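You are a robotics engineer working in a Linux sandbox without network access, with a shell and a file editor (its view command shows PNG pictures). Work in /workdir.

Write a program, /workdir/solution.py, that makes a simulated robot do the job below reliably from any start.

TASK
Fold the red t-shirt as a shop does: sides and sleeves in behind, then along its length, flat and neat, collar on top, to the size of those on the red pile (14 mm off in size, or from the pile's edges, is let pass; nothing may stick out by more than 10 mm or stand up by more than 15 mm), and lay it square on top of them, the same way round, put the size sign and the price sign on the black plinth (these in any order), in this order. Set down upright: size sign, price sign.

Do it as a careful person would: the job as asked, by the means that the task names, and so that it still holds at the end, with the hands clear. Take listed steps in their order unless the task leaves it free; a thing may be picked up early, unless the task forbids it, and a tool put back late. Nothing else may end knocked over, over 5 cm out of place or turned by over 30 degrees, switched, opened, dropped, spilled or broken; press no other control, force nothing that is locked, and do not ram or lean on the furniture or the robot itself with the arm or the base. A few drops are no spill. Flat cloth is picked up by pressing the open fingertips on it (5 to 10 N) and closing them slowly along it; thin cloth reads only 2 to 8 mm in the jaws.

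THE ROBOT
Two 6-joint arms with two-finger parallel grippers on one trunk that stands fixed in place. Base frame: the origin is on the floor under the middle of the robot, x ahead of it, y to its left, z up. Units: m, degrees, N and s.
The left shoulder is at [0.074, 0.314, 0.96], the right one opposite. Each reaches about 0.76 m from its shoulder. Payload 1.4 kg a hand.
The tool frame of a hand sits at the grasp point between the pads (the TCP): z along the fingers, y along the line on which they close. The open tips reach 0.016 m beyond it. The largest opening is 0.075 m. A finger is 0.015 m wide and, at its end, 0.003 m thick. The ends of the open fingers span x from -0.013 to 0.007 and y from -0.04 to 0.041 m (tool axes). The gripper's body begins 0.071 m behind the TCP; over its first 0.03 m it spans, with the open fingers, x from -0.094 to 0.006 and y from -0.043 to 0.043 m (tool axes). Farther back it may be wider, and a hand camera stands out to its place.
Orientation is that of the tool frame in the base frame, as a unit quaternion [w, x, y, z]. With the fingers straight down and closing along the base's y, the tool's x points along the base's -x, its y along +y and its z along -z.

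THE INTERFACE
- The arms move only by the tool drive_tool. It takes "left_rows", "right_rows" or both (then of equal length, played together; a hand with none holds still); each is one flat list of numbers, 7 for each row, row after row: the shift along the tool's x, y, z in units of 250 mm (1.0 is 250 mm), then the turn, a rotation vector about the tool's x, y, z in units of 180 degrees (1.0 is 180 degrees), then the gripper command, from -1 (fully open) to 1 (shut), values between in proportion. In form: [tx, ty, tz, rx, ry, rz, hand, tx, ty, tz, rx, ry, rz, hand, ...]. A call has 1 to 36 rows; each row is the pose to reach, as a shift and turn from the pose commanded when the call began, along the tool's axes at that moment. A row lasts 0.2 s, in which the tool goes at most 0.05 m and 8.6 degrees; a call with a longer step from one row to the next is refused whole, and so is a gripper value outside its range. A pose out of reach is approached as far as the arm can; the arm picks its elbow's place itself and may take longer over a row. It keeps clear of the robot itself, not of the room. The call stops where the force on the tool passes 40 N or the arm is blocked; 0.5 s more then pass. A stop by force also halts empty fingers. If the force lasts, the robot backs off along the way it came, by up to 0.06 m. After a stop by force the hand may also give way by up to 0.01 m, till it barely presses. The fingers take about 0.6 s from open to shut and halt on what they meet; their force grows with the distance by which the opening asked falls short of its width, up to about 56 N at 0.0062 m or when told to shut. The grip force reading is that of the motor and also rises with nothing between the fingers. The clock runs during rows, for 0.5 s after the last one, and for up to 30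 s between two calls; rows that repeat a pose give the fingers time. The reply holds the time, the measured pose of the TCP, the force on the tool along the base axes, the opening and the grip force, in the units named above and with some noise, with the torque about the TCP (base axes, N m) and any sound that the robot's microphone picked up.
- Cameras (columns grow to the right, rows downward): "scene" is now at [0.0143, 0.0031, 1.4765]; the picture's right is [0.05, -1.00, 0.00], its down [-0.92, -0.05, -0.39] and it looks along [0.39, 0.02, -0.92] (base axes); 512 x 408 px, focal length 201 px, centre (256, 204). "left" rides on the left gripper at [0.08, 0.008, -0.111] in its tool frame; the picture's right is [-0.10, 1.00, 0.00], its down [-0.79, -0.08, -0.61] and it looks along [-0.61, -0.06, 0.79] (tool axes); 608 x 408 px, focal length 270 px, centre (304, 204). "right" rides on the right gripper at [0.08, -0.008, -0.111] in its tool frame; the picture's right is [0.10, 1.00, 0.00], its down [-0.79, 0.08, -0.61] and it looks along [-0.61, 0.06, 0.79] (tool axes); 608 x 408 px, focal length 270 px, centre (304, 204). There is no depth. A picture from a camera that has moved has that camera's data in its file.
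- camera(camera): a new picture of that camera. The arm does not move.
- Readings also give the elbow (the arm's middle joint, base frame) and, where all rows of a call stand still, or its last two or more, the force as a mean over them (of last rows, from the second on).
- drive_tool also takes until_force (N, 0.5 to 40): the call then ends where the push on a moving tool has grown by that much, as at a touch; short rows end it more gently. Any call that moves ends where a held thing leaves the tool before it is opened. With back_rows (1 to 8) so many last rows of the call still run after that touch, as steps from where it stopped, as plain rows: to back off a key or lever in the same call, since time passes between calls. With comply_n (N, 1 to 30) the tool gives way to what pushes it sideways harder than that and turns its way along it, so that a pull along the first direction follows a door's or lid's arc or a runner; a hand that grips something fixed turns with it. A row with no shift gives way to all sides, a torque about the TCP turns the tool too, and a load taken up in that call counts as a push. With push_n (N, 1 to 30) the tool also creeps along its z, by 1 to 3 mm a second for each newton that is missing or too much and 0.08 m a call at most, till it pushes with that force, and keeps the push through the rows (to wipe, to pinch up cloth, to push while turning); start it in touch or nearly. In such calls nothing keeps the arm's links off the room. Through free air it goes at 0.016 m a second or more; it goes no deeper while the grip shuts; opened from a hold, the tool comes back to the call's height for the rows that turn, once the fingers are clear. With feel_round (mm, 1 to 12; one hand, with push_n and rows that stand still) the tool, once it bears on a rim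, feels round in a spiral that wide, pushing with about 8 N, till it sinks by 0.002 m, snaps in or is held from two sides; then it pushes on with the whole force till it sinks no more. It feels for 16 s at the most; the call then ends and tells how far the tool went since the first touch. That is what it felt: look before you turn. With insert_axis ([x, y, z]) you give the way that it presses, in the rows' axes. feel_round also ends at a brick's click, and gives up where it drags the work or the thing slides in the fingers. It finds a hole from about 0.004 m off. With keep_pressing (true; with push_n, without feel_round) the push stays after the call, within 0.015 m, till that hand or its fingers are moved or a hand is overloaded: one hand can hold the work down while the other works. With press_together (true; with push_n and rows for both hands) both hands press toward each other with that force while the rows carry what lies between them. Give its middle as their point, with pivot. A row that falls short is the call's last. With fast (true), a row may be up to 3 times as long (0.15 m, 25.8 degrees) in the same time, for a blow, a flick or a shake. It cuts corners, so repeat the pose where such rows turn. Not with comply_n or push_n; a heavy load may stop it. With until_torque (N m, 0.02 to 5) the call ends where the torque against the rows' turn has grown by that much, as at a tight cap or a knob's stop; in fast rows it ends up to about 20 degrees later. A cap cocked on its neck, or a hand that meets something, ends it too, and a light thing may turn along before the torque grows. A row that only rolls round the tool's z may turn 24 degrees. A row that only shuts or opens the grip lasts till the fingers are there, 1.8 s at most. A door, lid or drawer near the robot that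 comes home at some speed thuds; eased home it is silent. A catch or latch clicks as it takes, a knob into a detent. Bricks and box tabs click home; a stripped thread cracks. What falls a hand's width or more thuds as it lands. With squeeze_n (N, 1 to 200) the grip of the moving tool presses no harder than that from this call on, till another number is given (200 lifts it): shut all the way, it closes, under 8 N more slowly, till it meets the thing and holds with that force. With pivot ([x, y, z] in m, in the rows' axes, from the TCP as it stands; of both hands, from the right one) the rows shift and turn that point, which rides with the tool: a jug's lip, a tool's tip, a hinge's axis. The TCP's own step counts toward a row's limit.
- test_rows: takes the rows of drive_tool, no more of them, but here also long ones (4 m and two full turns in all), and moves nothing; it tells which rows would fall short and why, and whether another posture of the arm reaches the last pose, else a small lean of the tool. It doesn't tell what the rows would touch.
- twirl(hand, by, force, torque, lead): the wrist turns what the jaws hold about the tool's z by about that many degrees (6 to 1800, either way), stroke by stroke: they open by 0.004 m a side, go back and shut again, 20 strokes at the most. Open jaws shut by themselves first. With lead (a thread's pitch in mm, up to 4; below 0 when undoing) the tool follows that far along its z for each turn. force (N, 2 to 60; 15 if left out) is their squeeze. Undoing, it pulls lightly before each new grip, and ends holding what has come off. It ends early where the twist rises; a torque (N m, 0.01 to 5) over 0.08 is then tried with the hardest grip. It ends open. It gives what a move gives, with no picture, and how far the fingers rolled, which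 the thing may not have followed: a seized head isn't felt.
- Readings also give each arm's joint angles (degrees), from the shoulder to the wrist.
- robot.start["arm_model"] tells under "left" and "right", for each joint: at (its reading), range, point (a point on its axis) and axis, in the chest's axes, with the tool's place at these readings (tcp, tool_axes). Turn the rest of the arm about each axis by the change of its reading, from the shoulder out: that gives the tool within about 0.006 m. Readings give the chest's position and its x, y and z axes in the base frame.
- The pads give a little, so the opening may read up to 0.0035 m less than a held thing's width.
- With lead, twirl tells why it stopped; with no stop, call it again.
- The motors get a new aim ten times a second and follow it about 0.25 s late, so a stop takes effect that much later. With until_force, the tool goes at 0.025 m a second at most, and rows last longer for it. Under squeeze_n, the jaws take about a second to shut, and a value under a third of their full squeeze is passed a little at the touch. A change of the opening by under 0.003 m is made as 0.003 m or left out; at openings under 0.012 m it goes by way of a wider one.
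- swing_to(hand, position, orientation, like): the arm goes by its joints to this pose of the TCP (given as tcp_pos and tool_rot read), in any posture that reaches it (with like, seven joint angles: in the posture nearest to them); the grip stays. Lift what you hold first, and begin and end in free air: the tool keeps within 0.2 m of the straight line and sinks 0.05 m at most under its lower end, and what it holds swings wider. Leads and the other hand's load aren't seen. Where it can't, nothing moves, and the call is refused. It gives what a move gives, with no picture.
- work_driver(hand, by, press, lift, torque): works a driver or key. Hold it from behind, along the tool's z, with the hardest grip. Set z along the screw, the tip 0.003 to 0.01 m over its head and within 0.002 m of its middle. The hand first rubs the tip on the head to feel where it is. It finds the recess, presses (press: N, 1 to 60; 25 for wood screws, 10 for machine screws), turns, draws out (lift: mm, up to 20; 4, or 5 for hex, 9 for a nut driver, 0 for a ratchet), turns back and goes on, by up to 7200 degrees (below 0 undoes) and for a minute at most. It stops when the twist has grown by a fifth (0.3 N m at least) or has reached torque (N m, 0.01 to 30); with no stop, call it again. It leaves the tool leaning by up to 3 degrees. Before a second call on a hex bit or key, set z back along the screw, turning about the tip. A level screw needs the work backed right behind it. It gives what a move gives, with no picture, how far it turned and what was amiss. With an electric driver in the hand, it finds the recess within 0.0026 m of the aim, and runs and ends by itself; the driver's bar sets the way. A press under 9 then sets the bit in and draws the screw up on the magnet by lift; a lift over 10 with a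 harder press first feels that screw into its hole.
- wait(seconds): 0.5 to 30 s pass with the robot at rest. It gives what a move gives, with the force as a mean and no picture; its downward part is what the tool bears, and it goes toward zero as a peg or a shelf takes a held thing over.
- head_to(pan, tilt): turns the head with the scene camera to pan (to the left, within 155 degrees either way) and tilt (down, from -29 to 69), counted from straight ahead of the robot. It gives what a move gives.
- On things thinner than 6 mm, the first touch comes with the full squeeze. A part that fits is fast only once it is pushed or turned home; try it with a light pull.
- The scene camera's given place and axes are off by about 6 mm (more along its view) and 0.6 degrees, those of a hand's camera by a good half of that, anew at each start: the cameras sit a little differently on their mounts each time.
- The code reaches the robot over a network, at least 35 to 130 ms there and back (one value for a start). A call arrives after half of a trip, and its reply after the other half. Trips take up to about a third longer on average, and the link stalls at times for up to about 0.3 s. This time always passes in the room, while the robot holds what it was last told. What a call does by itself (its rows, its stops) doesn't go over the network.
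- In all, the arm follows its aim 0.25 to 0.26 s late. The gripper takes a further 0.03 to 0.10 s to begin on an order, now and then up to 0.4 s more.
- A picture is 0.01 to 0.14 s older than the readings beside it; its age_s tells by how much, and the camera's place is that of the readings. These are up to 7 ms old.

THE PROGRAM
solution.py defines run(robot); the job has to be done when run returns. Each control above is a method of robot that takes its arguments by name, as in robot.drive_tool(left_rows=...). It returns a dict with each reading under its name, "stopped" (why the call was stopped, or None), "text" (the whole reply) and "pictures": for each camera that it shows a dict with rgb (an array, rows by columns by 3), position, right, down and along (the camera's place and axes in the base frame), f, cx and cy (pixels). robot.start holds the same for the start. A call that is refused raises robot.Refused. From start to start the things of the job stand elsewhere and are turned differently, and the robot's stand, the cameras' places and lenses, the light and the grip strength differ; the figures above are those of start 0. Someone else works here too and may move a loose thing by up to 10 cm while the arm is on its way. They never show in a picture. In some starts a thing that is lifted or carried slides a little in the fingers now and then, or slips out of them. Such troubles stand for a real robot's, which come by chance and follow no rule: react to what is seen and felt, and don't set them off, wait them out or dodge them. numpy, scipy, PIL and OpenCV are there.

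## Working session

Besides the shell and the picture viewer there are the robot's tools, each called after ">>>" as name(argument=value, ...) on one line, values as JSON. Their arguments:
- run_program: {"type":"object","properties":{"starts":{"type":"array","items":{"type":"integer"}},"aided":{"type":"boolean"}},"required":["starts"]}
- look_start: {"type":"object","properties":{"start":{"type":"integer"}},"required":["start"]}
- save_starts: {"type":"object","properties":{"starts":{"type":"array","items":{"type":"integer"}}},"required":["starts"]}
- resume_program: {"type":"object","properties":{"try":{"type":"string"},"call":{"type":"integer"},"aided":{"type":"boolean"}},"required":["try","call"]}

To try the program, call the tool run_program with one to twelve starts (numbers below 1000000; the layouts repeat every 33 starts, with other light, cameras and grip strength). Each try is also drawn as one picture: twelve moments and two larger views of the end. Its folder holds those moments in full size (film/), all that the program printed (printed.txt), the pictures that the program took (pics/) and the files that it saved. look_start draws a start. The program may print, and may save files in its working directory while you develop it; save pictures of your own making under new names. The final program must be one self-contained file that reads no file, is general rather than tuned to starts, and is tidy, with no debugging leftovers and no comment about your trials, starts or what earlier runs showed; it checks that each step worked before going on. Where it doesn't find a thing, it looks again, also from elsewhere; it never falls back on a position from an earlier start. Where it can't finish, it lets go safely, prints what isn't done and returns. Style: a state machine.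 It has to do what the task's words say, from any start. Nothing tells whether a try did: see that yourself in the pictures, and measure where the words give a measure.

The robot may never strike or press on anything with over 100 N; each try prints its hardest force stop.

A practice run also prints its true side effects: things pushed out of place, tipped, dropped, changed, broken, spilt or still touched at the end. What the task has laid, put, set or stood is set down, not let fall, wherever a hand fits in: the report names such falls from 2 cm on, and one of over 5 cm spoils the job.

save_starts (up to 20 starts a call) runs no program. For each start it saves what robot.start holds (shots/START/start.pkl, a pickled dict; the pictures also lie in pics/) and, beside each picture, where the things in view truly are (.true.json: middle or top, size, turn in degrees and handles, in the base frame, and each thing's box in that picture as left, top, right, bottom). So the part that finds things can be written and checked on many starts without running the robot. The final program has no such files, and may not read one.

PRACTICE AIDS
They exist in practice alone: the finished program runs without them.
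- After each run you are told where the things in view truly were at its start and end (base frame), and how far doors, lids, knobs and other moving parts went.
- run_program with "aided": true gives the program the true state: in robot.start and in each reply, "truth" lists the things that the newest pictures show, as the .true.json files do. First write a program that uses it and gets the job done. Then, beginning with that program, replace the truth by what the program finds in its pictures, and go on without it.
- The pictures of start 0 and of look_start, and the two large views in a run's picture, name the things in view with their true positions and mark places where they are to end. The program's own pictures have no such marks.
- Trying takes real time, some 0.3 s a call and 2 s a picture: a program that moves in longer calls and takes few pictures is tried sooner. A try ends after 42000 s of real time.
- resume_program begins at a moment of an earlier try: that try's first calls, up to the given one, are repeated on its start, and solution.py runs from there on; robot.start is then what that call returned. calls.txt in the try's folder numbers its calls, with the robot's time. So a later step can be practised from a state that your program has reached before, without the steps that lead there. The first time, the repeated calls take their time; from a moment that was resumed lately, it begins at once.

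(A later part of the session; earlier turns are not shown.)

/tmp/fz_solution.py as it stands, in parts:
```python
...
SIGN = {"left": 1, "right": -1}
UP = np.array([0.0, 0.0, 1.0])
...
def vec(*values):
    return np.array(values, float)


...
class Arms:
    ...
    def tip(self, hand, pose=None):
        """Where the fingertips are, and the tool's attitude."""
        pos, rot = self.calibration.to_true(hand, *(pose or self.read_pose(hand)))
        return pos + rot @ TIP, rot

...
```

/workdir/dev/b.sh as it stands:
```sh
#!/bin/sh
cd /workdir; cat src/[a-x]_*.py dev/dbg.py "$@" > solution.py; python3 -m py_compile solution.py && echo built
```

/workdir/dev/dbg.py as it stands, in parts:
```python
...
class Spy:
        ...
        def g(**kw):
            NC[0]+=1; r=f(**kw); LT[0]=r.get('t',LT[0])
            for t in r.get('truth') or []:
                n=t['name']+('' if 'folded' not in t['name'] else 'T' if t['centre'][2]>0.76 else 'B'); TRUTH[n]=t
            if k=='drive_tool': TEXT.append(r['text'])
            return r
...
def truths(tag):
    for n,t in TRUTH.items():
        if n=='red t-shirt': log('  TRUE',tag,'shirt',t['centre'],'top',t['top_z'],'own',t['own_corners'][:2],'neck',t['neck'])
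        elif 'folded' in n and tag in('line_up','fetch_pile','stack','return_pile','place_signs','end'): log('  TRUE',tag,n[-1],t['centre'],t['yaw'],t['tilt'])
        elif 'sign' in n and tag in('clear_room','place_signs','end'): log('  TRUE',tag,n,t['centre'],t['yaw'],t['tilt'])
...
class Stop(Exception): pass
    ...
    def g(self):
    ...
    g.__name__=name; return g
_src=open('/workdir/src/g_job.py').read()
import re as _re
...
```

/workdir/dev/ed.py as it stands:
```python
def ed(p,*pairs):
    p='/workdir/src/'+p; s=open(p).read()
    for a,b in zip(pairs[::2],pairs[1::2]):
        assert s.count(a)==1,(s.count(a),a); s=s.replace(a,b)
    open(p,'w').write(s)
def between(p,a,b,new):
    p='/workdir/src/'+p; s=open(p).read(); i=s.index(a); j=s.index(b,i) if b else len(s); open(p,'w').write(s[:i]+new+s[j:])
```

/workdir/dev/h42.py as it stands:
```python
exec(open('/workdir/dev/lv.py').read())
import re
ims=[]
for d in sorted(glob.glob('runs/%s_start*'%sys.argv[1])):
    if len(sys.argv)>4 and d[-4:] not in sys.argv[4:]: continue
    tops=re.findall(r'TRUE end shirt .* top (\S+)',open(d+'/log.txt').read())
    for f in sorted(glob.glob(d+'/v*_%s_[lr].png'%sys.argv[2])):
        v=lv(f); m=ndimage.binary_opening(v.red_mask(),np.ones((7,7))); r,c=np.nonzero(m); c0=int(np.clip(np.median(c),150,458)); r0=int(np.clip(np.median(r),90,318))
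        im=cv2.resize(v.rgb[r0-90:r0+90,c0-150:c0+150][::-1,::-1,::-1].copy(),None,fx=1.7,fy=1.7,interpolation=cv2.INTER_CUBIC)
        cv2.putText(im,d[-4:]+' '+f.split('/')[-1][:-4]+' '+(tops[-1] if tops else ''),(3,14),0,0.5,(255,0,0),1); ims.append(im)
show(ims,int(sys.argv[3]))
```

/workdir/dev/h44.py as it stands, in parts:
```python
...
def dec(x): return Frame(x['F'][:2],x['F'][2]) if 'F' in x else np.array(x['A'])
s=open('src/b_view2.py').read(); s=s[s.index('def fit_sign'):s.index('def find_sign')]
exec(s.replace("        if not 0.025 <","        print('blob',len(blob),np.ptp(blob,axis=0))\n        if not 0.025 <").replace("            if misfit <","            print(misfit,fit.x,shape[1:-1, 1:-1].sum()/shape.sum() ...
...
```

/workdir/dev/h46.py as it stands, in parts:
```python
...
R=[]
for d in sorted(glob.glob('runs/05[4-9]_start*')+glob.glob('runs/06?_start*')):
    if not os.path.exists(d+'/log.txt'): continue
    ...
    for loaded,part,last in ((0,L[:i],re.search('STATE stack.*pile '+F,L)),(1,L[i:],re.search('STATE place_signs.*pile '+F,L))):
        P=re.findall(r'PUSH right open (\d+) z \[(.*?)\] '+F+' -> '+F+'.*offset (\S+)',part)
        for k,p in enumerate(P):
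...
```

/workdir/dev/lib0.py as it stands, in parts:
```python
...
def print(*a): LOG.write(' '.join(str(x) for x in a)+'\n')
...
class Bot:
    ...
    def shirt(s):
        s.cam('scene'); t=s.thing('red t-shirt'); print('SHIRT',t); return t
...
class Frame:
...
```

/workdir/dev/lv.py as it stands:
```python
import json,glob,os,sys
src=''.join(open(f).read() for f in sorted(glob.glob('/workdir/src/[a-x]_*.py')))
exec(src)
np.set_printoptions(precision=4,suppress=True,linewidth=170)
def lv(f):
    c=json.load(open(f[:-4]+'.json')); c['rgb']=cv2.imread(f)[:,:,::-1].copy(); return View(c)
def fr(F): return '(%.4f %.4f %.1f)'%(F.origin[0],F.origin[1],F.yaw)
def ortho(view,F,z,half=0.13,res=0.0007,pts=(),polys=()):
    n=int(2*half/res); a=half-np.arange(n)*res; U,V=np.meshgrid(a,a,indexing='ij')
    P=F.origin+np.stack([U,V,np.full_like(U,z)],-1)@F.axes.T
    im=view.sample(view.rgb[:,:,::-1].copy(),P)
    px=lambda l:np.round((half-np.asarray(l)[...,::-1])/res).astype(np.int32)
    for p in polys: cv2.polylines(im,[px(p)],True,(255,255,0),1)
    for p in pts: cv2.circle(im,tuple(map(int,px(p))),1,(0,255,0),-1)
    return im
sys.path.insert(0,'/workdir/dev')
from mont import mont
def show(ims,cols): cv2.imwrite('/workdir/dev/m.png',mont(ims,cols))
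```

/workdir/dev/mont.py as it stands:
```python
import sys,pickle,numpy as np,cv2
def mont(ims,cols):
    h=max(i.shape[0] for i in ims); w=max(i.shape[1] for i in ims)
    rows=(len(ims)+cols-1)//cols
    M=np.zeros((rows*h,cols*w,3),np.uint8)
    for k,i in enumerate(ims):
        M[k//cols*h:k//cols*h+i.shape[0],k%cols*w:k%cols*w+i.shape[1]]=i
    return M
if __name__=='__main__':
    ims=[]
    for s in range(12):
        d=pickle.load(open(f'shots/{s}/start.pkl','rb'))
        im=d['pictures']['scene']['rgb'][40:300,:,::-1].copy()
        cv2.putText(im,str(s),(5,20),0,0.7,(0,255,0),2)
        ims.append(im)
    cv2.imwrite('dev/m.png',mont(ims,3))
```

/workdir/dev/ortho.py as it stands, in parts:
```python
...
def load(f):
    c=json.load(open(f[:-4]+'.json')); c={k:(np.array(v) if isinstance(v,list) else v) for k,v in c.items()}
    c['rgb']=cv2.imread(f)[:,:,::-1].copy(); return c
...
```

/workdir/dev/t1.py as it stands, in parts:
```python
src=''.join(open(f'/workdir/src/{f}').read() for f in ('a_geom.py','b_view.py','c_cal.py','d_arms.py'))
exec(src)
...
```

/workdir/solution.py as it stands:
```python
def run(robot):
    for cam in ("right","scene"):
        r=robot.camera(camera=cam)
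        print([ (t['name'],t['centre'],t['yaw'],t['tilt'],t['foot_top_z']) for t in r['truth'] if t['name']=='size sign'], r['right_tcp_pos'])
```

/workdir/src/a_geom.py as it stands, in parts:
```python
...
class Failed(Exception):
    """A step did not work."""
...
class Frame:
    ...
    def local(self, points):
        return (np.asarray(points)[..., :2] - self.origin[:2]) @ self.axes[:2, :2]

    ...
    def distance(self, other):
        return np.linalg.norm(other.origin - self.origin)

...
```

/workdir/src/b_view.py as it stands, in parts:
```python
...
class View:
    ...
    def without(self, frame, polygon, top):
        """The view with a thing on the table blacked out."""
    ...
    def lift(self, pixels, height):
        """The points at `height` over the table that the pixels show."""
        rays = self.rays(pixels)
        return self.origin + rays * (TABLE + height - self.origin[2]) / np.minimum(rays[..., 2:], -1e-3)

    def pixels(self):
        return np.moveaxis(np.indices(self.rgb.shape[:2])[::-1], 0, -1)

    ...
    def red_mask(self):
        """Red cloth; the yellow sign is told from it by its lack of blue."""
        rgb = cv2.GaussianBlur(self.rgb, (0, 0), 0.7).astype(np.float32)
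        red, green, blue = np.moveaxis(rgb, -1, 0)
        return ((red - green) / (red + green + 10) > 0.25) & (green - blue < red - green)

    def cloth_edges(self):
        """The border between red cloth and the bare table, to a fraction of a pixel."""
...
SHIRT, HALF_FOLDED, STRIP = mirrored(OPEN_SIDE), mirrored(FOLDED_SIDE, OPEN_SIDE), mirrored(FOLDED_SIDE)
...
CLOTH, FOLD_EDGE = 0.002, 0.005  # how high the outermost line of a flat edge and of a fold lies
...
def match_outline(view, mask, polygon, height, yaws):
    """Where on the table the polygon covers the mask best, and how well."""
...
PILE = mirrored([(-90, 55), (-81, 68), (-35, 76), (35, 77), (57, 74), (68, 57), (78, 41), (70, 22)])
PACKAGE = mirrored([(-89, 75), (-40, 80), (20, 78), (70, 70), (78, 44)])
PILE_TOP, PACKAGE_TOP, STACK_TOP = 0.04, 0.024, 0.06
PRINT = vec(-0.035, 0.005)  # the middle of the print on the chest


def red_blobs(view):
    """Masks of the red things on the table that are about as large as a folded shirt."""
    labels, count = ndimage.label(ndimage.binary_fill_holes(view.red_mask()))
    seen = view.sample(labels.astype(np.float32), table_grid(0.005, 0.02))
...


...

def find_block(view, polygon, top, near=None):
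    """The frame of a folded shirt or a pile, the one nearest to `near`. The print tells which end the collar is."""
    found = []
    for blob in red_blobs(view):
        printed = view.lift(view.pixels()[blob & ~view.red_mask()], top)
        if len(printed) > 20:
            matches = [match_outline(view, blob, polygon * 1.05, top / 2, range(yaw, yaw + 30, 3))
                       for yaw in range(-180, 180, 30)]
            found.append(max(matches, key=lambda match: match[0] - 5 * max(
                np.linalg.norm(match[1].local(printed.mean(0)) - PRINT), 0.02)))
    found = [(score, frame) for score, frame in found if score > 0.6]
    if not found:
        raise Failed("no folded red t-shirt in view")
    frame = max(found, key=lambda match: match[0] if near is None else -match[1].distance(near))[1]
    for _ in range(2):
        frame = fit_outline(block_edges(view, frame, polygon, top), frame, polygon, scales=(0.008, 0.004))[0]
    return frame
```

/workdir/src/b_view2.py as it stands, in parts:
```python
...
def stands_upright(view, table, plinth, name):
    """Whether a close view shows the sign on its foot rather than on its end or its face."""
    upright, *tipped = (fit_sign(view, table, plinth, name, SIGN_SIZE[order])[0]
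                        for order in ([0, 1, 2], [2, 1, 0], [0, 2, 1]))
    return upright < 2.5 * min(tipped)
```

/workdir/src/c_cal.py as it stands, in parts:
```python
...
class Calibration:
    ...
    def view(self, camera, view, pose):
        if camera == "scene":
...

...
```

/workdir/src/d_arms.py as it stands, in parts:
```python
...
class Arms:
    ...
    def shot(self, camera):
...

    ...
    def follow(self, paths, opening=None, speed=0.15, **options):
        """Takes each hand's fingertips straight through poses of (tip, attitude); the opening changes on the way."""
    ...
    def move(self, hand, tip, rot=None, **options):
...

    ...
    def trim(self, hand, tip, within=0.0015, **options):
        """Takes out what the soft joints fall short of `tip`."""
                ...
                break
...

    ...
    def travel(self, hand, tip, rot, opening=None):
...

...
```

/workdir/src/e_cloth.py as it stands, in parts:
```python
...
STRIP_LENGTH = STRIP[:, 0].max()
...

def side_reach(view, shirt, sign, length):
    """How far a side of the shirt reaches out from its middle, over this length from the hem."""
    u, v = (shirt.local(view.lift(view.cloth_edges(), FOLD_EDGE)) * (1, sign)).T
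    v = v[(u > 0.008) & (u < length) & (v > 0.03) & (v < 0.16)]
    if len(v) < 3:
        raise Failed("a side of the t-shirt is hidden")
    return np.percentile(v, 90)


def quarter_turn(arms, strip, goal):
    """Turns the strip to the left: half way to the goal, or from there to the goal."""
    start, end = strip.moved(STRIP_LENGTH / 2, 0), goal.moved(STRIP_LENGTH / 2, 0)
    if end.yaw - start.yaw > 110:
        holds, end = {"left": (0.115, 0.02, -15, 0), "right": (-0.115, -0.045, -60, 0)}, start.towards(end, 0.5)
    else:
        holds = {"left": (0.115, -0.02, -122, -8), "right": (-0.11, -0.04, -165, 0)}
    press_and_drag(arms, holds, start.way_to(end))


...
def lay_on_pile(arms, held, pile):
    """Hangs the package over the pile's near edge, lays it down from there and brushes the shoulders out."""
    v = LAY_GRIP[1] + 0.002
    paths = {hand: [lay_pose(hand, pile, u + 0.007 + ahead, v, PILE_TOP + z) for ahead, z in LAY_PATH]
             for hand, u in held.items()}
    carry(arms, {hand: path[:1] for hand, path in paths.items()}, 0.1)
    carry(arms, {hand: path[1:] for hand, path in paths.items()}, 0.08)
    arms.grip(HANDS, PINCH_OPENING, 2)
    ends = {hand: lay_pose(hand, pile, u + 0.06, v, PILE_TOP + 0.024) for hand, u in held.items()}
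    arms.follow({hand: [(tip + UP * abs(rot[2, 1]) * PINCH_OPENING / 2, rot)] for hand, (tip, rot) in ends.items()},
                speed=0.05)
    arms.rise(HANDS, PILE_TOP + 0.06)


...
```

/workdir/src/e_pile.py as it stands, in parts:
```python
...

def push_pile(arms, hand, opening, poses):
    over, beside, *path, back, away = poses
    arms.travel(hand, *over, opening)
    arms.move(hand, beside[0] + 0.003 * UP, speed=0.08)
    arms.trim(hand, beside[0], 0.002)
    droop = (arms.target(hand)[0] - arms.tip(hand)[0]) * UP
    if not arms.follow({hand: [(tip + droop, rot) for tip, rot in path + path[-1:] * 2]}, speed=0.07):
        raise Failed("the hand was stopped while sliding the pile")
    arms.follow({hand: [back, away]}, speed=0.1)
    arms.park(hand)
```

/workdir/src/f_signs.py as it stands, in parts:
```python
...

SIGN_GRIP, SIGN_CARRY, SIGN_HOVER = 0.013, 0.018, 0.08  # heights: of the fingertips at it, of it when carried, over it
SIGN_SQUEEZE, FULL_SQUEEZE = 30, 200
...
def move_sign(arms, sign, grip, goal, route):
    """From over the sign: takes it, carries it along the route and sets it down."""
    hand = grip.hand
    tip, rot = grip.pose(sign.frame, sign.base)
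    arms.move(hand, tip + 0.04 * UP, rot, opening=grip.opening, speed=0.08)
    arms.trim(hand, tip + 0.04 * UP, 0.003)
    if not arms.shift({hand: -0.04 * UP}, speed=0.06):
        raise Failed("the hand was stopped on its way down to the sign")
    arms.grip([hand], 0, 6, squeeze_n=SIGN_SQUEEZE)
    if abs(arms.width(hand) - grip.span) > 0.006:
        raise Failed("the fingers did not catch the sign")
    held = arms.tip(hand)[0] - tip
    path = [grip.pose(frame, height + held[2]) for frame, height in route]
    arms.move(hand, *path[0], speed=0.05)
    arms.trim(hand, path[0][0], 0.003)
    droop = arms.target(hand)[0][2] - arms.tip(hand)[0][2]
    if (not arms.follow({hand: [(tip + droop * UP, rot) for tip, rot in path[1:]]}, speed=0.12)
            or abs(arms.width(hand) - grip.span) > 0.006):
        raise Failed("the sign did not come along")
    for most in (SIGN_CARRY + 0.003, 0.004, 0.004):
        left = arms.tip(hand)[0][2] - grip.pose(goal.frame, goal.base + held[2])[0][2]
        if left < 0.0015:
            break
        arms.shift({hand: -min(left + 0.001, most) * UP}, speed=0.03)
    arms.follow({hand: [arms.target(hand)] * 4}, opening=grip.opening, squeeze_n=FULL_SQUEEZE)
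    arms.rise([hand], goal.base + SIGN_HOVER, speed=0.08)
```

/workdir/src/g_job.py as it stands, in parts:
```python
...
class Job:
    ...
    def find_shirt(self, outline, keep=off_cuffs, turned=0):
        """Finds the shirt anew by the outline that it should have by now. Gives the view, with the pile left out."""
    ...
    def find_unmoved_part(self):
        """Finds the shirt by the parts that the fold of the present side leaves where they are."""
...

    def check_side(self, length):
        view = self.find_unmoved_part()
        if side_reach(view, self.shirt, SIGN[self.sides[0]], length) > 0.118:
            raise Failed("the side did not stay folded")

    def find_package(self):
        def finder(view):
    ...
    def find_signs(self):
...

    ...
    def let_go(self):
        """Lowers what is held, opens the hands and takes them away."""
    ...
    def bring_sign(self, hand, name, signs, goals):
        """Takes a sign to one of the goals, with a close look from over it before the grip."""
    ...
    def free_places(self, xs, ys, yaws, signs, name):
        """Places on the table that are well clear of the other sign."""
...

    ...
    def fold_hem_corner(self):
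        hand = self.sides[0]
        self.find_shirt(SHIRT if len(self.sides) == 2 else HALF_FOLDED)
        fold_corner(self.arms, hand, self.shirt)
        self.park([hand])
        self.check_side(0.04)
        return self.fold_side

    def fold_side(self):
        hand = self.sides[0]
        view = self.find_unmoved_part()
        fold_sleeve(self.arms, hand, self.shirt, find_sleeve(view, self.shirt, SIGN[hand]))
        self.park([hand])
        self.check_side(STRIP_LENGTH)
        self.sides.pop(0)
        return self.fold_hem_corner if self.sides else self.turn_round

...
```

View /workdir/dev/m.png

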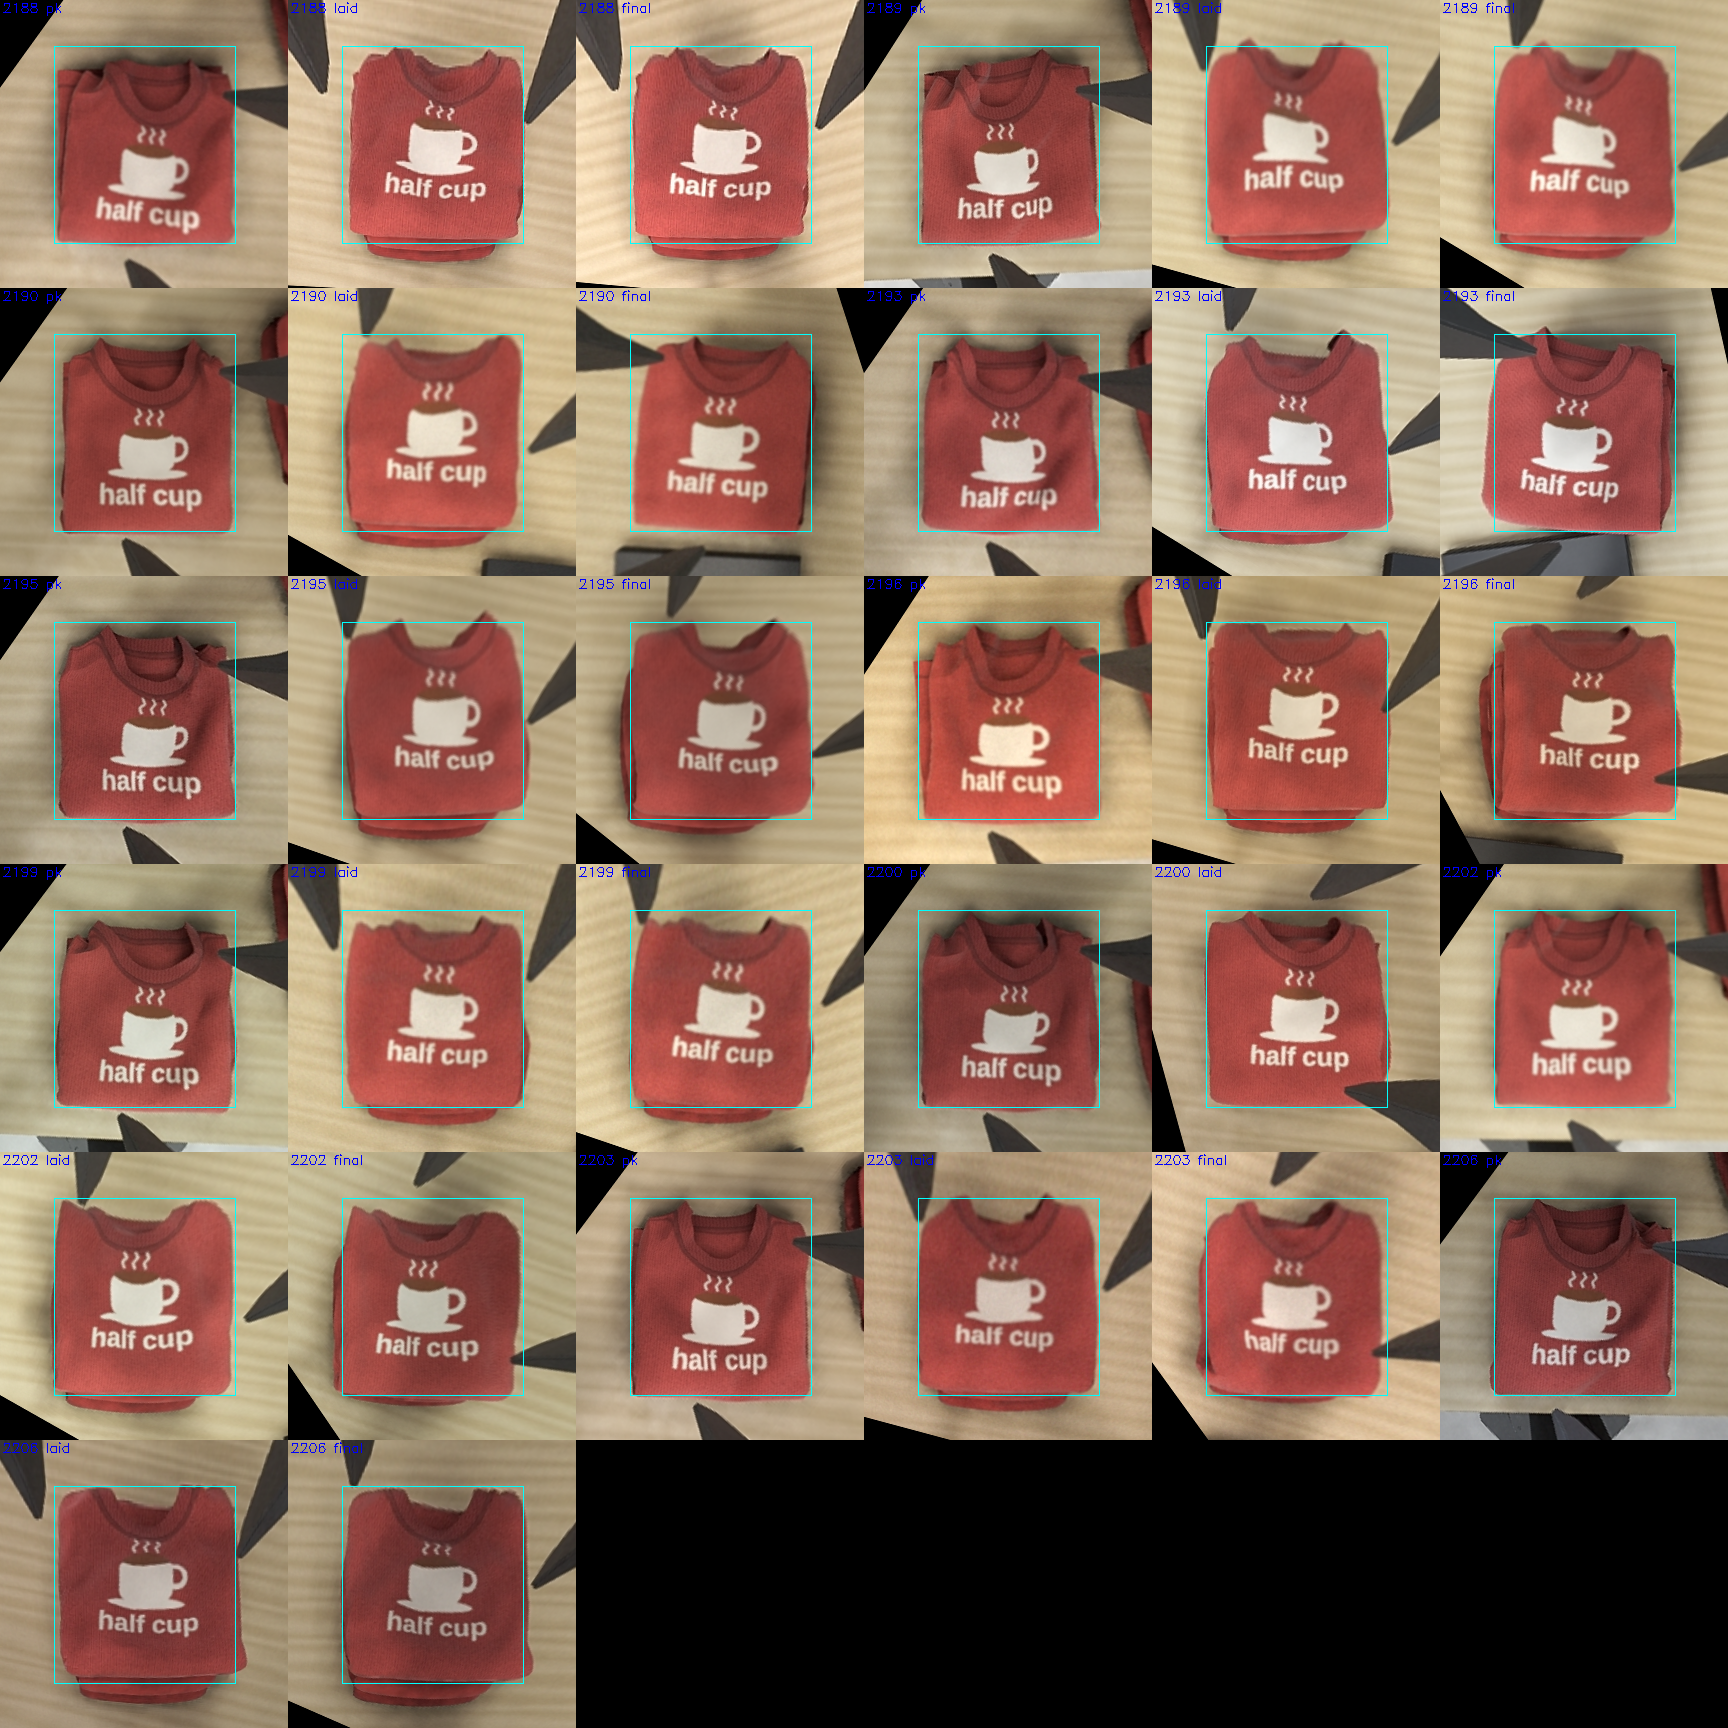

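```bash
cd /workdir; for d in runs/05[56]_start*; do echo -n "${d: -4} "; grep -E "TRUE (stack|flatten|return_pile) shirt" $d/log.txt | grep -o "top 0.[0-9]*" | sed 's/top 0.//' | tr '\n' ' '; echo; done | paste - - ; awk '/STATE return_pile/,/STATE place_signs/' runs/056_start2203/log.txt | grep -E "PUSH|TRUE return_pile [TB]" | cut -c1-140 | paste - - - | sed 's/TRUE return_pile//g; s/  */ /g'; python3 dev/h42.py 056 finalside 4
```

```text
2146 811 806 806 806 806 	2148 816 811 811 811 811 
2149 816 806 806 806 	2151 817 812 812 812 812 
2152 813 811 811 811 811 	2154 812 807 807 807 807 
2161 823 81 81 81 81 81 81 81 	2164 815 809 81 81 81 81 81 81 81 81 
2165 	2168 812 806 807 807 807 807 807 
2175 812 806 806 806 806 806 	2177 814 806 806 806 
2188 818 808 808 808 808 808 	2189 812 81 81 81 
2190 814 807 807 807 807 	2192 
2193 814 811 811 811 811 	2195 815 808 809 809 809 
2196 813 808 808 808 808 808 	2199 814 807 807 807 807 807 
2200 815 806 808 809 809 809 	2202 81 807 807 807 807 
2203 818 813 821 821 821 821 821 821 821 	2206 817 808 808 808 808 808 
 PUSH right open 36 z [ 0.31 -0.26 -0.91] (0.4604 -0.1206 8.1) -> (0.4727 -0.2614 15.4) goal (0.5029 -0.3995 22.8) offset 5	 T [0.477, -0.233, 0.77] -75.0 0	 B [0.475, -0.23, 0.75] -76.0 0
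 PUSH right open 64 z [ 0.11 -0.39 -0.91] (0.4838 -0.2396 17.7) -> (0.4915 -0.3197 20.2) goal (0.5029 -0.3995 22.8) offset 17	 T [0.5, -0.314, 0.77] -78.0 0	 B [0.498, -0.312, 0.75] -78.0 0
 PUSH right open 17 z [ 0.06 -0.4 -0.91] (0.5062 -0.3222 15.3) -> (0.4998 -0.3718 10.0) goal (0.5029 -0.3995 22.8) offset 40	 T [0.504, -0.358, 0.77] -100.0 0	 B [0.5, -0.368, 0.75] -100.0 0
 PUSH right open 75 z [-0.04 -0.41 -0.91] (0.5084 -0.3663 -6.4) -> (0.5022 -0.4159 12.3) goal (0.5029 -0.3995 22.8) offset -20	 T [0.5, -0.41, 0.77] -83.0 0	 B [0.499, -0.409, 0.75] -83.0 0
 PUSH right open 25 z [ 0.4 0.08 -0.91] (0.5045 -0.4191 9.7) -> (0.5029 -0.3995 22.8) goal (0.5029 -0.3995 22.8) offset 45	 T [0.497, -0.391, 0.77] -71.0 0	 B [0.496, -0.391, 0.75] -72.0 0
 PUSH right open 16 z [ 0.34 0.22 -0.91] (0.5008 -0.4131 -63.3) -> (0.5727 -0.3171 -50.4) goal (0.5029 -0.3995 22.8) offset 40	 T [0.497, -0.391, 0.77] -71.0 0	 B [0.496, -0.391, 0.75] -72.0 0
 T [0.498, -0.38, 0.77] -77.0 0	 B [0.497, -0.38, 0.75] -79.0 0	
```

View /workdir/dev/m.png

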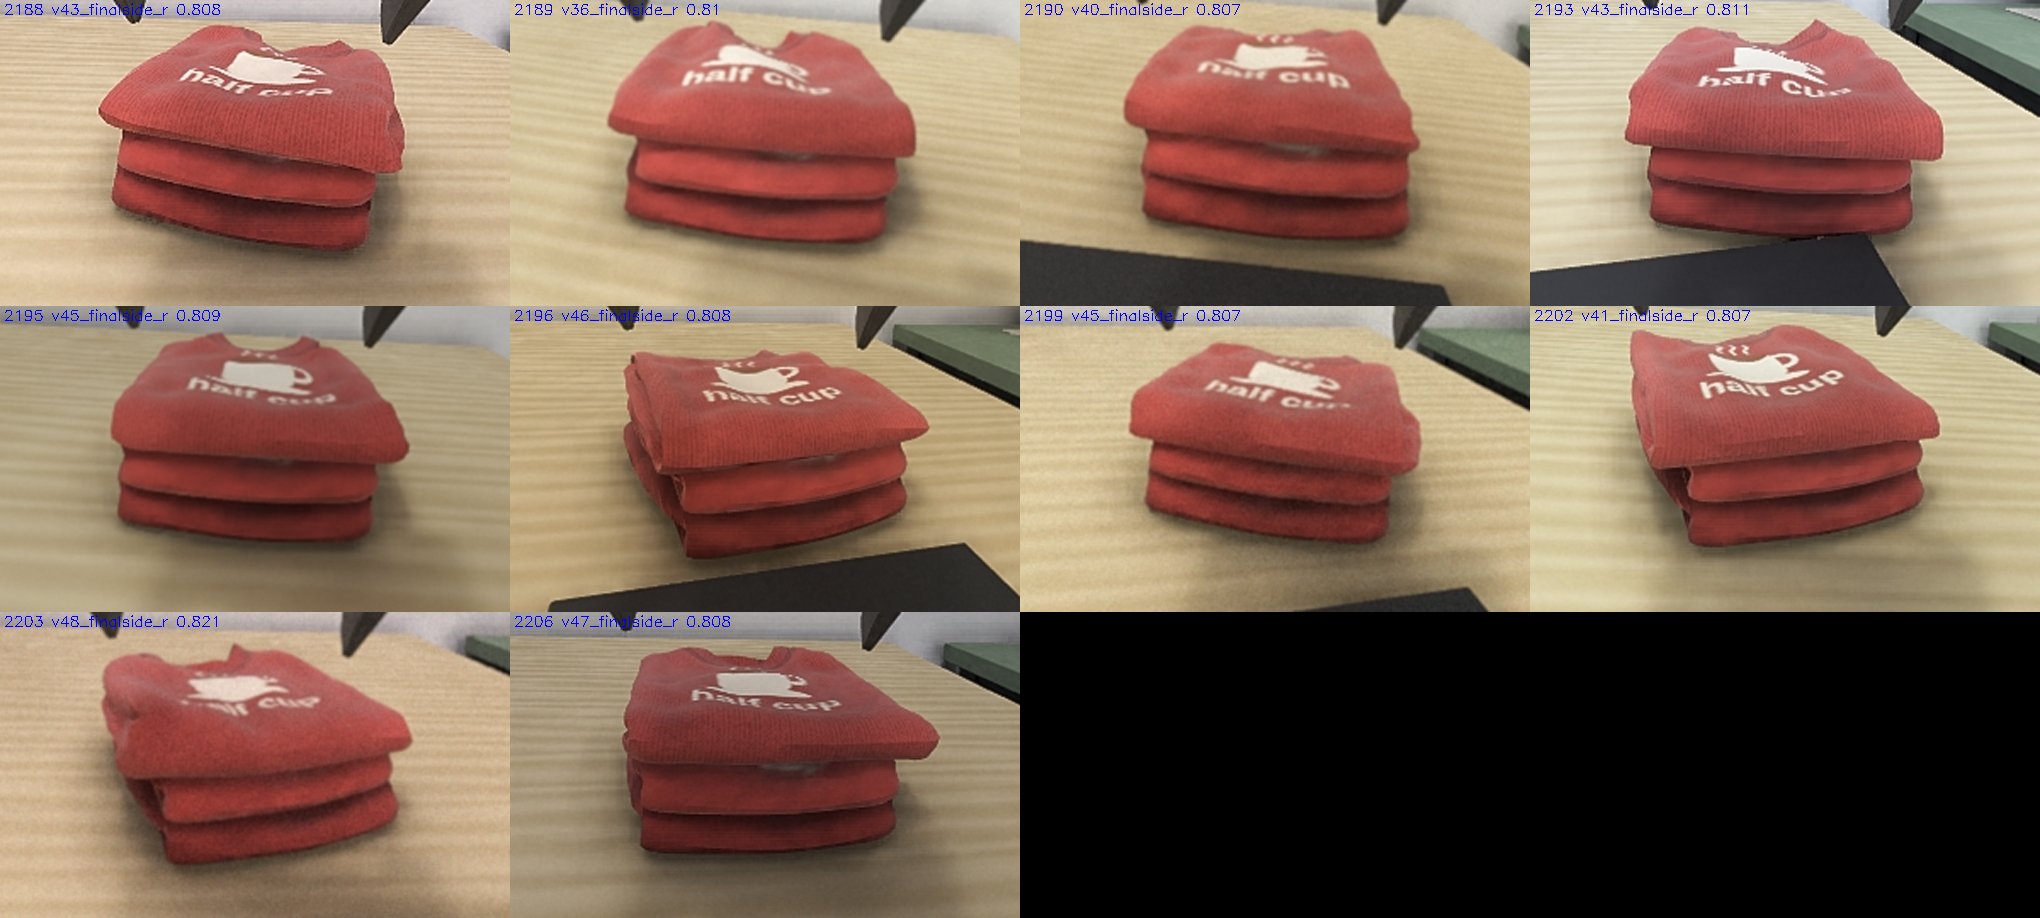

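```bash
cd /workdir; sed -e "s#glob.glob('runs/05\[4-9\]_start\*')+glob.glob('runs/06?_start\*')#glob.glob('runs/%s_start*'%sys.argv[1])#" -e "s/'\.\*offset (/r'.*offset (/" dev/h46.py > dev/h50.py; echo "print(R[np.abs(R[:,7])>8].round(1))" >> dev/h50.py; python3 dev/h50.py 056;  python3 dev/h50.py '05[45]' | tail -12; cat > dev/h51.py <<'E'
exec(open('/workdir/dev/lv.py').read())
import re
d='runs/056_start2203/'; L=open(d+'log.txt').read()
f=re.findall(r'pic (\S+return_pile_s)',L)[5]; view=lv(d+f+'.png')
for blob in red_blobs(view):
    printed = view.lift(view.pixels()[blob & ~view.red_mask()], 0.06)
    for yaw in range(-180,180,30):
        m=match_outline(view, blob, PILE * 1.05, 0.03, range(yaw, yaw + 30, 3)); print(m[1].yaw,round(m[0],3),np.linalg.norm(m[1].local(printed.mean(0)) - PRINT).round(3),end='; ')
E
python3 dev/h51.py
```

```text
2188 3 [ 2. -5.] 3 | 2189 1 [-1. -1.] 3 | 2190 2 [5. 4.] -6 | 2193 2 [ 1. -7.] 0 | 2195 2 [ 8. -5.] 2 | 2196 3 [ 1. -6.] -11 | 2199 3 [-1. -1.] 9 | 2202 2 [-5. -2.] -11 | 2203 6 [ 1. 10.] -16 | 2206 3 [ 6. -1.] 2 | 
0 26 ahead const,lean,ahead,turn [-4.75 13.89 -0.47  0.  ] mean -0.4 sd 12.7 -> 6.0
0 26 aside const,lean,ahead,turn [-2.17  0.27  0.06 -0.02] mean -2.1 sd 2.4 -> 2.1
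0 26 yaw const,lean,ahead,turn [ 4.1  -5.14 -0.08  0.05] mean 2.5 sd 2.7 -> 2.0
1 24 ahead const,lean,ahead,turn [-4.14 23.54 -0.45  0.14] mean 1.8 sd 6.8 -> 4.9
1 24 aside const,lean,ahead,turn [ 1.78 -3.47  0.05  0.18] mean 0.1 sd 6.2 -> 5.9
1 24 yaw const,lean,ahead,turn [-2.31  9.04  0.12  0.09] mean -0.3 sd 2.9 -> 2.0
[[  1.   -0.  -17.1 -47.   -5.3   9.6   3.5 -16.4]
 [  1.    0.4   3.9  19.3  13.1  -5.8 -12.5 -86.1]
 [  1.    0.  -41.1 112.7  12.9  23.3 -97.1  65. ]]
2112 1 [-4.  4.] -7 | 2114 2 [-1. -2.] 0 | 2117 2 [ 8. -6.] 1 | 2120 4 [10. -8.] 1 | 2125 2 [-11.  -2.] 5 | 2131 15 [13. 16.] -8 | 2135 6 [-22.  -9.] 3 | 2138 3 [-5.  2.] 1 | 2139 1 [-14.   7.] -3 | 2144 1 [8. 2.] 1 | 2146 2 [-1. -3.] -2 | 2148 2 [15.  2.] 2 | 2149 1 [22.  3.] 4 | 2151 2 [16.  1.] 1 | 2152 2 [ 2. -1.] 7 | 2154 2 [8. 0.] -9 | 2161 5 [-7. 11.] 10 | 2164 7 [ 21. -17.] -20 | 2175 3 [ 8. -8.] -5 | 2177 1 [12.  3.] -1 | 
0 52 ahead const,lean,ahead,turn [ 0.83 13.52 -0.34 -0.29] mean 6.5 sd 10.0 -> 5.8
0 52 aside const,lean,ahead,turn [-2.69 -5.36 -0.06  0.05] mean -3.6 sd 3.4 -> 2.9
0 52 yaw const,lean,ahead,turn [ 3.11 -5.99 -0.11  0.15] mean 2.6 sd 4.0 -> 2.9
1 42 ahead const,lean,ahead,turn [ 3.8   5.79 -0.52  0.25] mean -0.0 sd 10.8 -> 6.6
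1 42 aside const,lean,ahead,turn [-0.77 -0.19  0.04 -0.06] mean -0.2 sd 3.5 -> 3.4
1 42 yaw const,lean,ahead,turn [ 1.36 -4.02  0.02  0.07] mean -0.3 sd 3.9 -> 3.7
[[   0.     0.5   13.9   78.8  -22.4   15.1  -17.7  -11.6]
 [   1.     0.7   12.9 -109.4    0.5  -10.4   -7.9   -8.2]
 [   0.     0.   -25.1   78.6   10.4   14.7   -3.1    9.3]
 [   1.     0.6    7.1 -130.4  -27.1  -15.5   11.8  -15.2]
 [   0.     0.5   41.1  112.8  -12.9    9.9  -11.6  -13.4]]
-159.0 0.819 0.044; -147.0 0.823 0.037; -93.0 0.81 0.034; -78.0 0.834 0.026; -60.0 0.835 0.016; -3.0 0.805 0.014; 12.0 0.833 0.014; 33.0 0.83 0.019; 87.0 0.801 0.025; 111.0 0.839 0.039; 120.0 0.831 0.037; 177.0 0.791 0.045; 
```

```bash
cd /workdir; python3 - <<'E'
exec(open('/workdir/dev/ed.py').read())
between('b_view.py','def find_block','    frame = max(found','''def find_block(view, polygon, top, near=None):
    """The frame of a folded shirt or a pile, the one nearest to `near`. The print shows that the collar is ahead."""
    found, yaws = [], (near.yaw if near else 0) + np.arange(-42, 43, 3)
    for blob in red_blobs(view):
        printed = view.lift(view.pixels()[blob & ~view.red_mask()], top)
        score, frame = match_outline(view, blob, polygon * 1.05, top / 2, yaws)
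        if score > 0.6 and len(printed) > 20 and frame.local(printed.mean(0))[0] < 0:
            found.append((score, frame))
    if not found:
        raise Failed("no folded red t-shirt in view")
''')
ed('b_view.py','PRINT = vec(-0.035, 0.005)  # the middle of the print on the chest\n','')
ed('b_view2.py','upright < 2.5 *','upright < 1.6 *')
ed('e_cloth.py','u + 0.007 + ahead','u + 0.004 + ahead','u + 0.06, v','u + 0.057, v')
between('e_pile.py','def push_pile','        raise Failed("the hand was stopped while sliding the pile")','''def push_pile(arms, hand, opening, poses):
    """Feels for the table beside the pile, as fingertips that graze it would jam, and pushes just above it."""
    over, beside, *path, back, away = poses
    arms.travel(hand, *over, opening)
    for height, speed in ((0.003, 0.08), (-0.008, 0.03)):
        arms.move(hand, beside[0] + height * UP, speed=speed)
    lift = (arms.tip(hand)[0] - beside[0] + 0.0065) * UP
    if not arms.follow({hand: [(tip + lift, rot) for tip, rot in [beside] * 3 + path + path[-1:] * 2]}, speed=0.07):
''')
ed('f_signs.py','SIGN_GRIP, SIGN_CARRY, SIGN_HOVER = 0.013,','SIGN_GRIP, SIGN_CARRY, SIGN_HOVER = 0.029,',
'arms.move(hand, tip + 0.04 * UP','arms.move(hand, tip + 0.025 * UP','arms.trim(hand, tip + 0.04 * UP','arms.trim(hand, tip + 0.025 * UP','{hand: -0.04 * UP}','{hand: -0.025 * UP}')
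ed('g_job.py','self.check_side(0.04)','check_side(self.find_unmoved_part(), self.shirt, SIGN[hand], 0.04)',
'''        self.check_side(STRIP_LENGTH)
''','''        view = self.find_shirt(HALF_FOLDED if len(self.sides) == 2 else STRIP, off_lower_sides)
        check_side(view, self.shirt, SIGN[hand], STRIP_LENGTH)
''','''    def check_side(self, length):
        view = self.find_unmoved_part()
        if side_reach(view, self.shirt, SIGN[self.sides[0]], length) > 0.118:
            raise Failed("the side did not stay folded")

''','')
ed('g_job.py','        check_side(self.find_unmoved_part(), self.shirt, SIGN[hand], 0.04)','        view = self.find_unmoved_part()\n        check_side(view, self.shirt, SIGN[hand], 0.04)')
between('e_cloth.py','def side_reach','def quarter_turn','''def check_side(view, shirt, sign, length):
    """Makes sure that a side of the shirt lies folded in over this length from the hem."""
    u, v = (shirt.local(view.lift(view.cloth_edges(), FOLD_EDGE)) * (1, sign)).T
    v = v[(u > 0.008) & (u < length) & (v > 0.03) & (v < 0.16)]
    if len(v) < 3 or np.percentile(v, 90) > 0.118:
        raise Failed("the side did not stay folded")


''')
E
sed -i 's/^side_reach=.*/check_side=lambda *a:None/' dev/fake2.py
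cat > dev/h52.py <<'E'
exec(open('/workdir/dev/lv.py').read())
import re
# find_block regression on the saved views
def dec(x): return Frame(x['F'][:2],x['F'][2])
out=[]
for d in sorted(glob.glob('runs/05[456]_start*/')):
    L=open(d+'log.txt').read(); S=json.load(open(d+'states.json')); parts=L.split('STATE ')[1:]
    for s,nx,p in zip(S,S[1:],parts):
        f=re.findall(r'pic (\S+_s)\n',p); j=s['job']
        try:
            if s['state']=='survey' and nx['job']['pile']: v=lv(d+f[-1]+'.png').without(dec(nx['job']['shirt']),SHIRT,CLOTH); F=find_block(v,PILE,PILE_TOP); G=dec(nx['job']['pile']); top=PILE_TOP
            elif s['state']=='return_pile' and 'PUSH' in p and '2128' not in d:
                v=lv(d+f[0]+'.png'); F=find_block(v,PILE,STACK_TOP,dec(j['pile'])); m=re.search(r'PUSH.*?\((\S+) (\S+) (\S+)\)',p); G=Frame((float(m[1]),float(m[2])),float(m[3])); top=STACK_TOP
            elif s['state']=='line_up':
                v=lv(d+f[0]+'.png').without(dec(j['pile']),PILE*1.05,PILE_TOP); F=find_block(v,PACKAGE,PACKAGE_TOP,dec(j['shirt'])); m=re.search(r'package \((\S+) (\S+) (\S+)\)',p); G=Frame((float(m[1]),float(m[2])),float(m[3])); top=PACKAGE_TOP
            else: continue
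        except Failed as e: print(d,s['state'],e); continue
        us=[F.local(v.lift(v.pixels()[b&~v.red_mask()],top).mean(0)) for b in red_blobs(v)]; out.append(min(us,key=np.linalg.norm)[0])
        if F.distance(G)>0.002 or abs(F.yaw-G.yaw)>2: print(d,s['state'],fr(F),fr(G))
print(len(out),np.percentile(out,(0,50,100)))
E
python3 dev/h52.py; dev/fz.sh 33 72
```

```text
runs/054_start2131/ return_pile (0.5826 -0.4907 13.0) (0.5802 -0.4888 14.3)
runs/056_start2203/ return_pile (0.5042 -0.4001 21.7) (0.5008 -0.4131 -63.3)
205 [-0.0374 -0.0271 -0.0108]
```

```bash
cd /workdir; cat > dev/e30.py <<'E'
def setup(job):
    def loop(j):
        for k in range(20):
            name=SIGN_NAMES[k%2]
            try:
                signs=j.find_signs()
                goals=j.free_places(np.arange(0.3,0.56,0.03),np.arange(0.36,0.66,0.03),(0,90,180,270),signs,name)
                goals.sort(key=lambda g:-g.frame.distance(signs[name].frame))
                j.bring_sign('left',name,signs,goals)
            except Failed as e:
                print(k,e); j.let_go(); j.arms.shot('scene'); truths('place_signs')
        raise Stop()
    BEFORE['centre_shirt']=loop
E
dev/b.sh dev/e30.py
```

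```text
built
```

>>> run_program(starts=[2206,2202,2120,2125], aided=true)

```text
start 2206: the program ran to its end; ended at 542 s after 340 calls; force stops 0; side effects: size sign tipped; picture: runs/058_start2206/film.png
truly, at the start (base frame, m): red t-shirt middle [0.491, -0.068, 0.742], its own corners (two of the hem, then the upper outer ends) [[0.327, -0.225, 0.742], [0.293, 0.042, 0.745], [0.551, 0.151, 0.743], [0.604, -0.264, 0.743]], the middle of its top edge [0.65, -0.047, 0.742], 100% lying open; size sign middle [0.331, 0.229, 0.761], turned -93.0 degrees; black plinth top [0.365, -0.44, 0.755], turned -90.0 degrees; price sign middle [0.479, 0.279, 0.761], turned 0.0 degrees
truly, at the end (base frame, m): red t-shirt middle [0.491, -0.068, 0.742], its own corners (two of the hem, then the upper outer ends) [[0.327, -0.225, 0.742], [0.293, 0.042, 0.745], [0.551, 0.151, 0.743], [0.604, -0.264, 0.743]], the middle of its top edge [0.65, -0.047, 0.742], 100% lying open; size sign middle [0.501, 0.435, 0.753], turned 88.0 degrees; black plinth top [0.365, -0.44, 0.755], turned -90.0 degrees; price sign middle [0.354, 0.36, 0.761], turned 180.0 degrees
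clear_room: the fingers did not catch the sign
5 the sign did not come along
6 the sign did not come along
8 the size sign is not in view, or not upright
10 the size sign is not in view, or not upright
12 the size sign is not in view, or not upright
14 the size sign is not in view, or not upright
16 the size sign is not in view, or not upright
18 the size sign is not in view, or not upright

start 2202: the program ran to its end; ended at 598 s after 326 calls; force stops 0; side effects: none; picture: runs/058_start2202/film.png
truly, at the start (base frame, m): red t-shirt middle [0.551, -0.027, 0.742], its own corners (two of the hem, then the upper outer ends) [[0.386, -0.182, 0.742], [0.354, 0.085, 0.745], [0.613, 0.191, 0.743], [0.662, -0.224, 0.743]], the middle of its top edge [0.71, -0.008, 0.742], 100% lying open; size sign middle [0.398, 0.3, 0.761], turned 91.0 degrees; black plinth top [0.365, -0.39, 0.755], turned -90.0 degrees; price sign middle [0.441, 0.371, 0.761], turned 8.0 degrees; folded red t-shirt middle [0.567, -0.373, 0.77], turned -63.0 degrees; folded red t-shirt middle [0.562, -0.367, 0.75], turned -66.0 degrees
truly, at the end (base frame, m): red t-shirt middle [0.551, -0.027, 0.742], its own corners (two of the hem, then the upper outer ends) [[0.386, -0.182, 0.742], [0.354, 0.085, 0.745], [0.613, 0.191, 0.743], [0.662, -0.224, 0.743]], the middle of its top edge [0.71, -0.008, 0.742], 100% lying open; size sign middle [0.331, 0.363, 0.761], turned -179.0 degrees; black plinth top [0.365, -0.39, 0.755], turned -90.0 degrees; price sign middle [0.539, 0.37, 0.761], turned -90.0 degrees

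start 2120: the program ran to its end; ended at 597 s after 347 calls; force stops 0; side effects: none; picture: runs/058_start2120/film.png
truly, at the start (base frame, m): red t-shirt middle [0.545, -0.064, 0.742], its own corners (two of the hem, then the upper outer ends) [[0.355, -0.188, 0.742], [0.371, 0.08, 0.745], [0.644, 0.139, 0.743], [0.62, -0.278, 0.743]], the middle of its top edge [0.705, -0.074, 0.742], 100% lying open; size sign middle [0.438, 0.274, 0.761], turned -99.0 degrees; black plinth top [0.415, -0.44, 0.755], turned -90.0 degrees; price sign middle [0.478, 0.122, 0.761], turned 170.0 degrees
truly, at the end (base frame, m): red t-shirt middle [0.545, -0.064, 0.742], its own corners (two of the hem, then the upper outer ends) [[0.355, -0.188, 0.742], [0.371, 0.08, 0.745], [0.644, 0.139, 0.743], [0.62, -0.278, 0.743]], the middle of its top edge [0.705, -0.074, 0.742], 100% lying open; size sign middle [0.546, 0.371, 0.761], turned -89.0 degrees; black plinth top [0.415, -0.44, 0.755], turned -90.0 degrees; price sign middle [0.544, 0.486, 0.761], turned -90.0 degrees; folded red t-shirt middle [0.567, -0.526, 0.77], turned -110.0 degrees; folded red t-shirt middle [0.564, -0.527, 0.75], turned -113.0 degrees

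start 2125: the program ran to its end; ended at 605 s after 345 calls; force stops 0; side effects: none; picture: runs/058_start2125/film.png
truly, at the start (base frame, m): red t-shirt middle [0.573, -0.032, 0.742], its own corners (two of the hem, then the upper outer ends) [[0.416, -0.194, 0.742], [0.372, 0.072, 0.745], [0.626, 0.189, 0.743], [0.694, -0.224, 0.743]], the middle of its top edge [0.732, -0.006, 0.742], 100% lying open; size sign middle [0.374, 0.251, 0.761], turned -173.0 degrees; black plinth top [0.415, -0.39, 0.755], turned -90.0 degrees; price sign middle [0.435, 0.171, 0.761], turned -61.0 degrees; folded red t-shirt middle [0.643, -0.389, 0.77], turned -86.0 degrees; folded red t-shirt middle [0.641, -0.384, 0.75], turned -89.0 degrees
truly, at the end (base frame, m): red t-shirt middle [0.573, -0.032, 0.742], its own corners (two of the hem, then the upper outer ends) [[0.416, -0.194, 0.742], [0.372, 0.072, 0.745], [0.626, 0.189, 0.743], [0.694, -0.224, 0.743]], the middle of its top edge [0.732, -0.006, 0.742], 100% lying open; size sign middle [0.541, 0.512, 0.761], turned -89.0 degrees; black plinth top [0.415, -0.39, 0.755], turned -90.0 degrees; price sign middle [0.542, 0.367, 0.761], turned 91.0 degrees
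16 the sign did not come along
```

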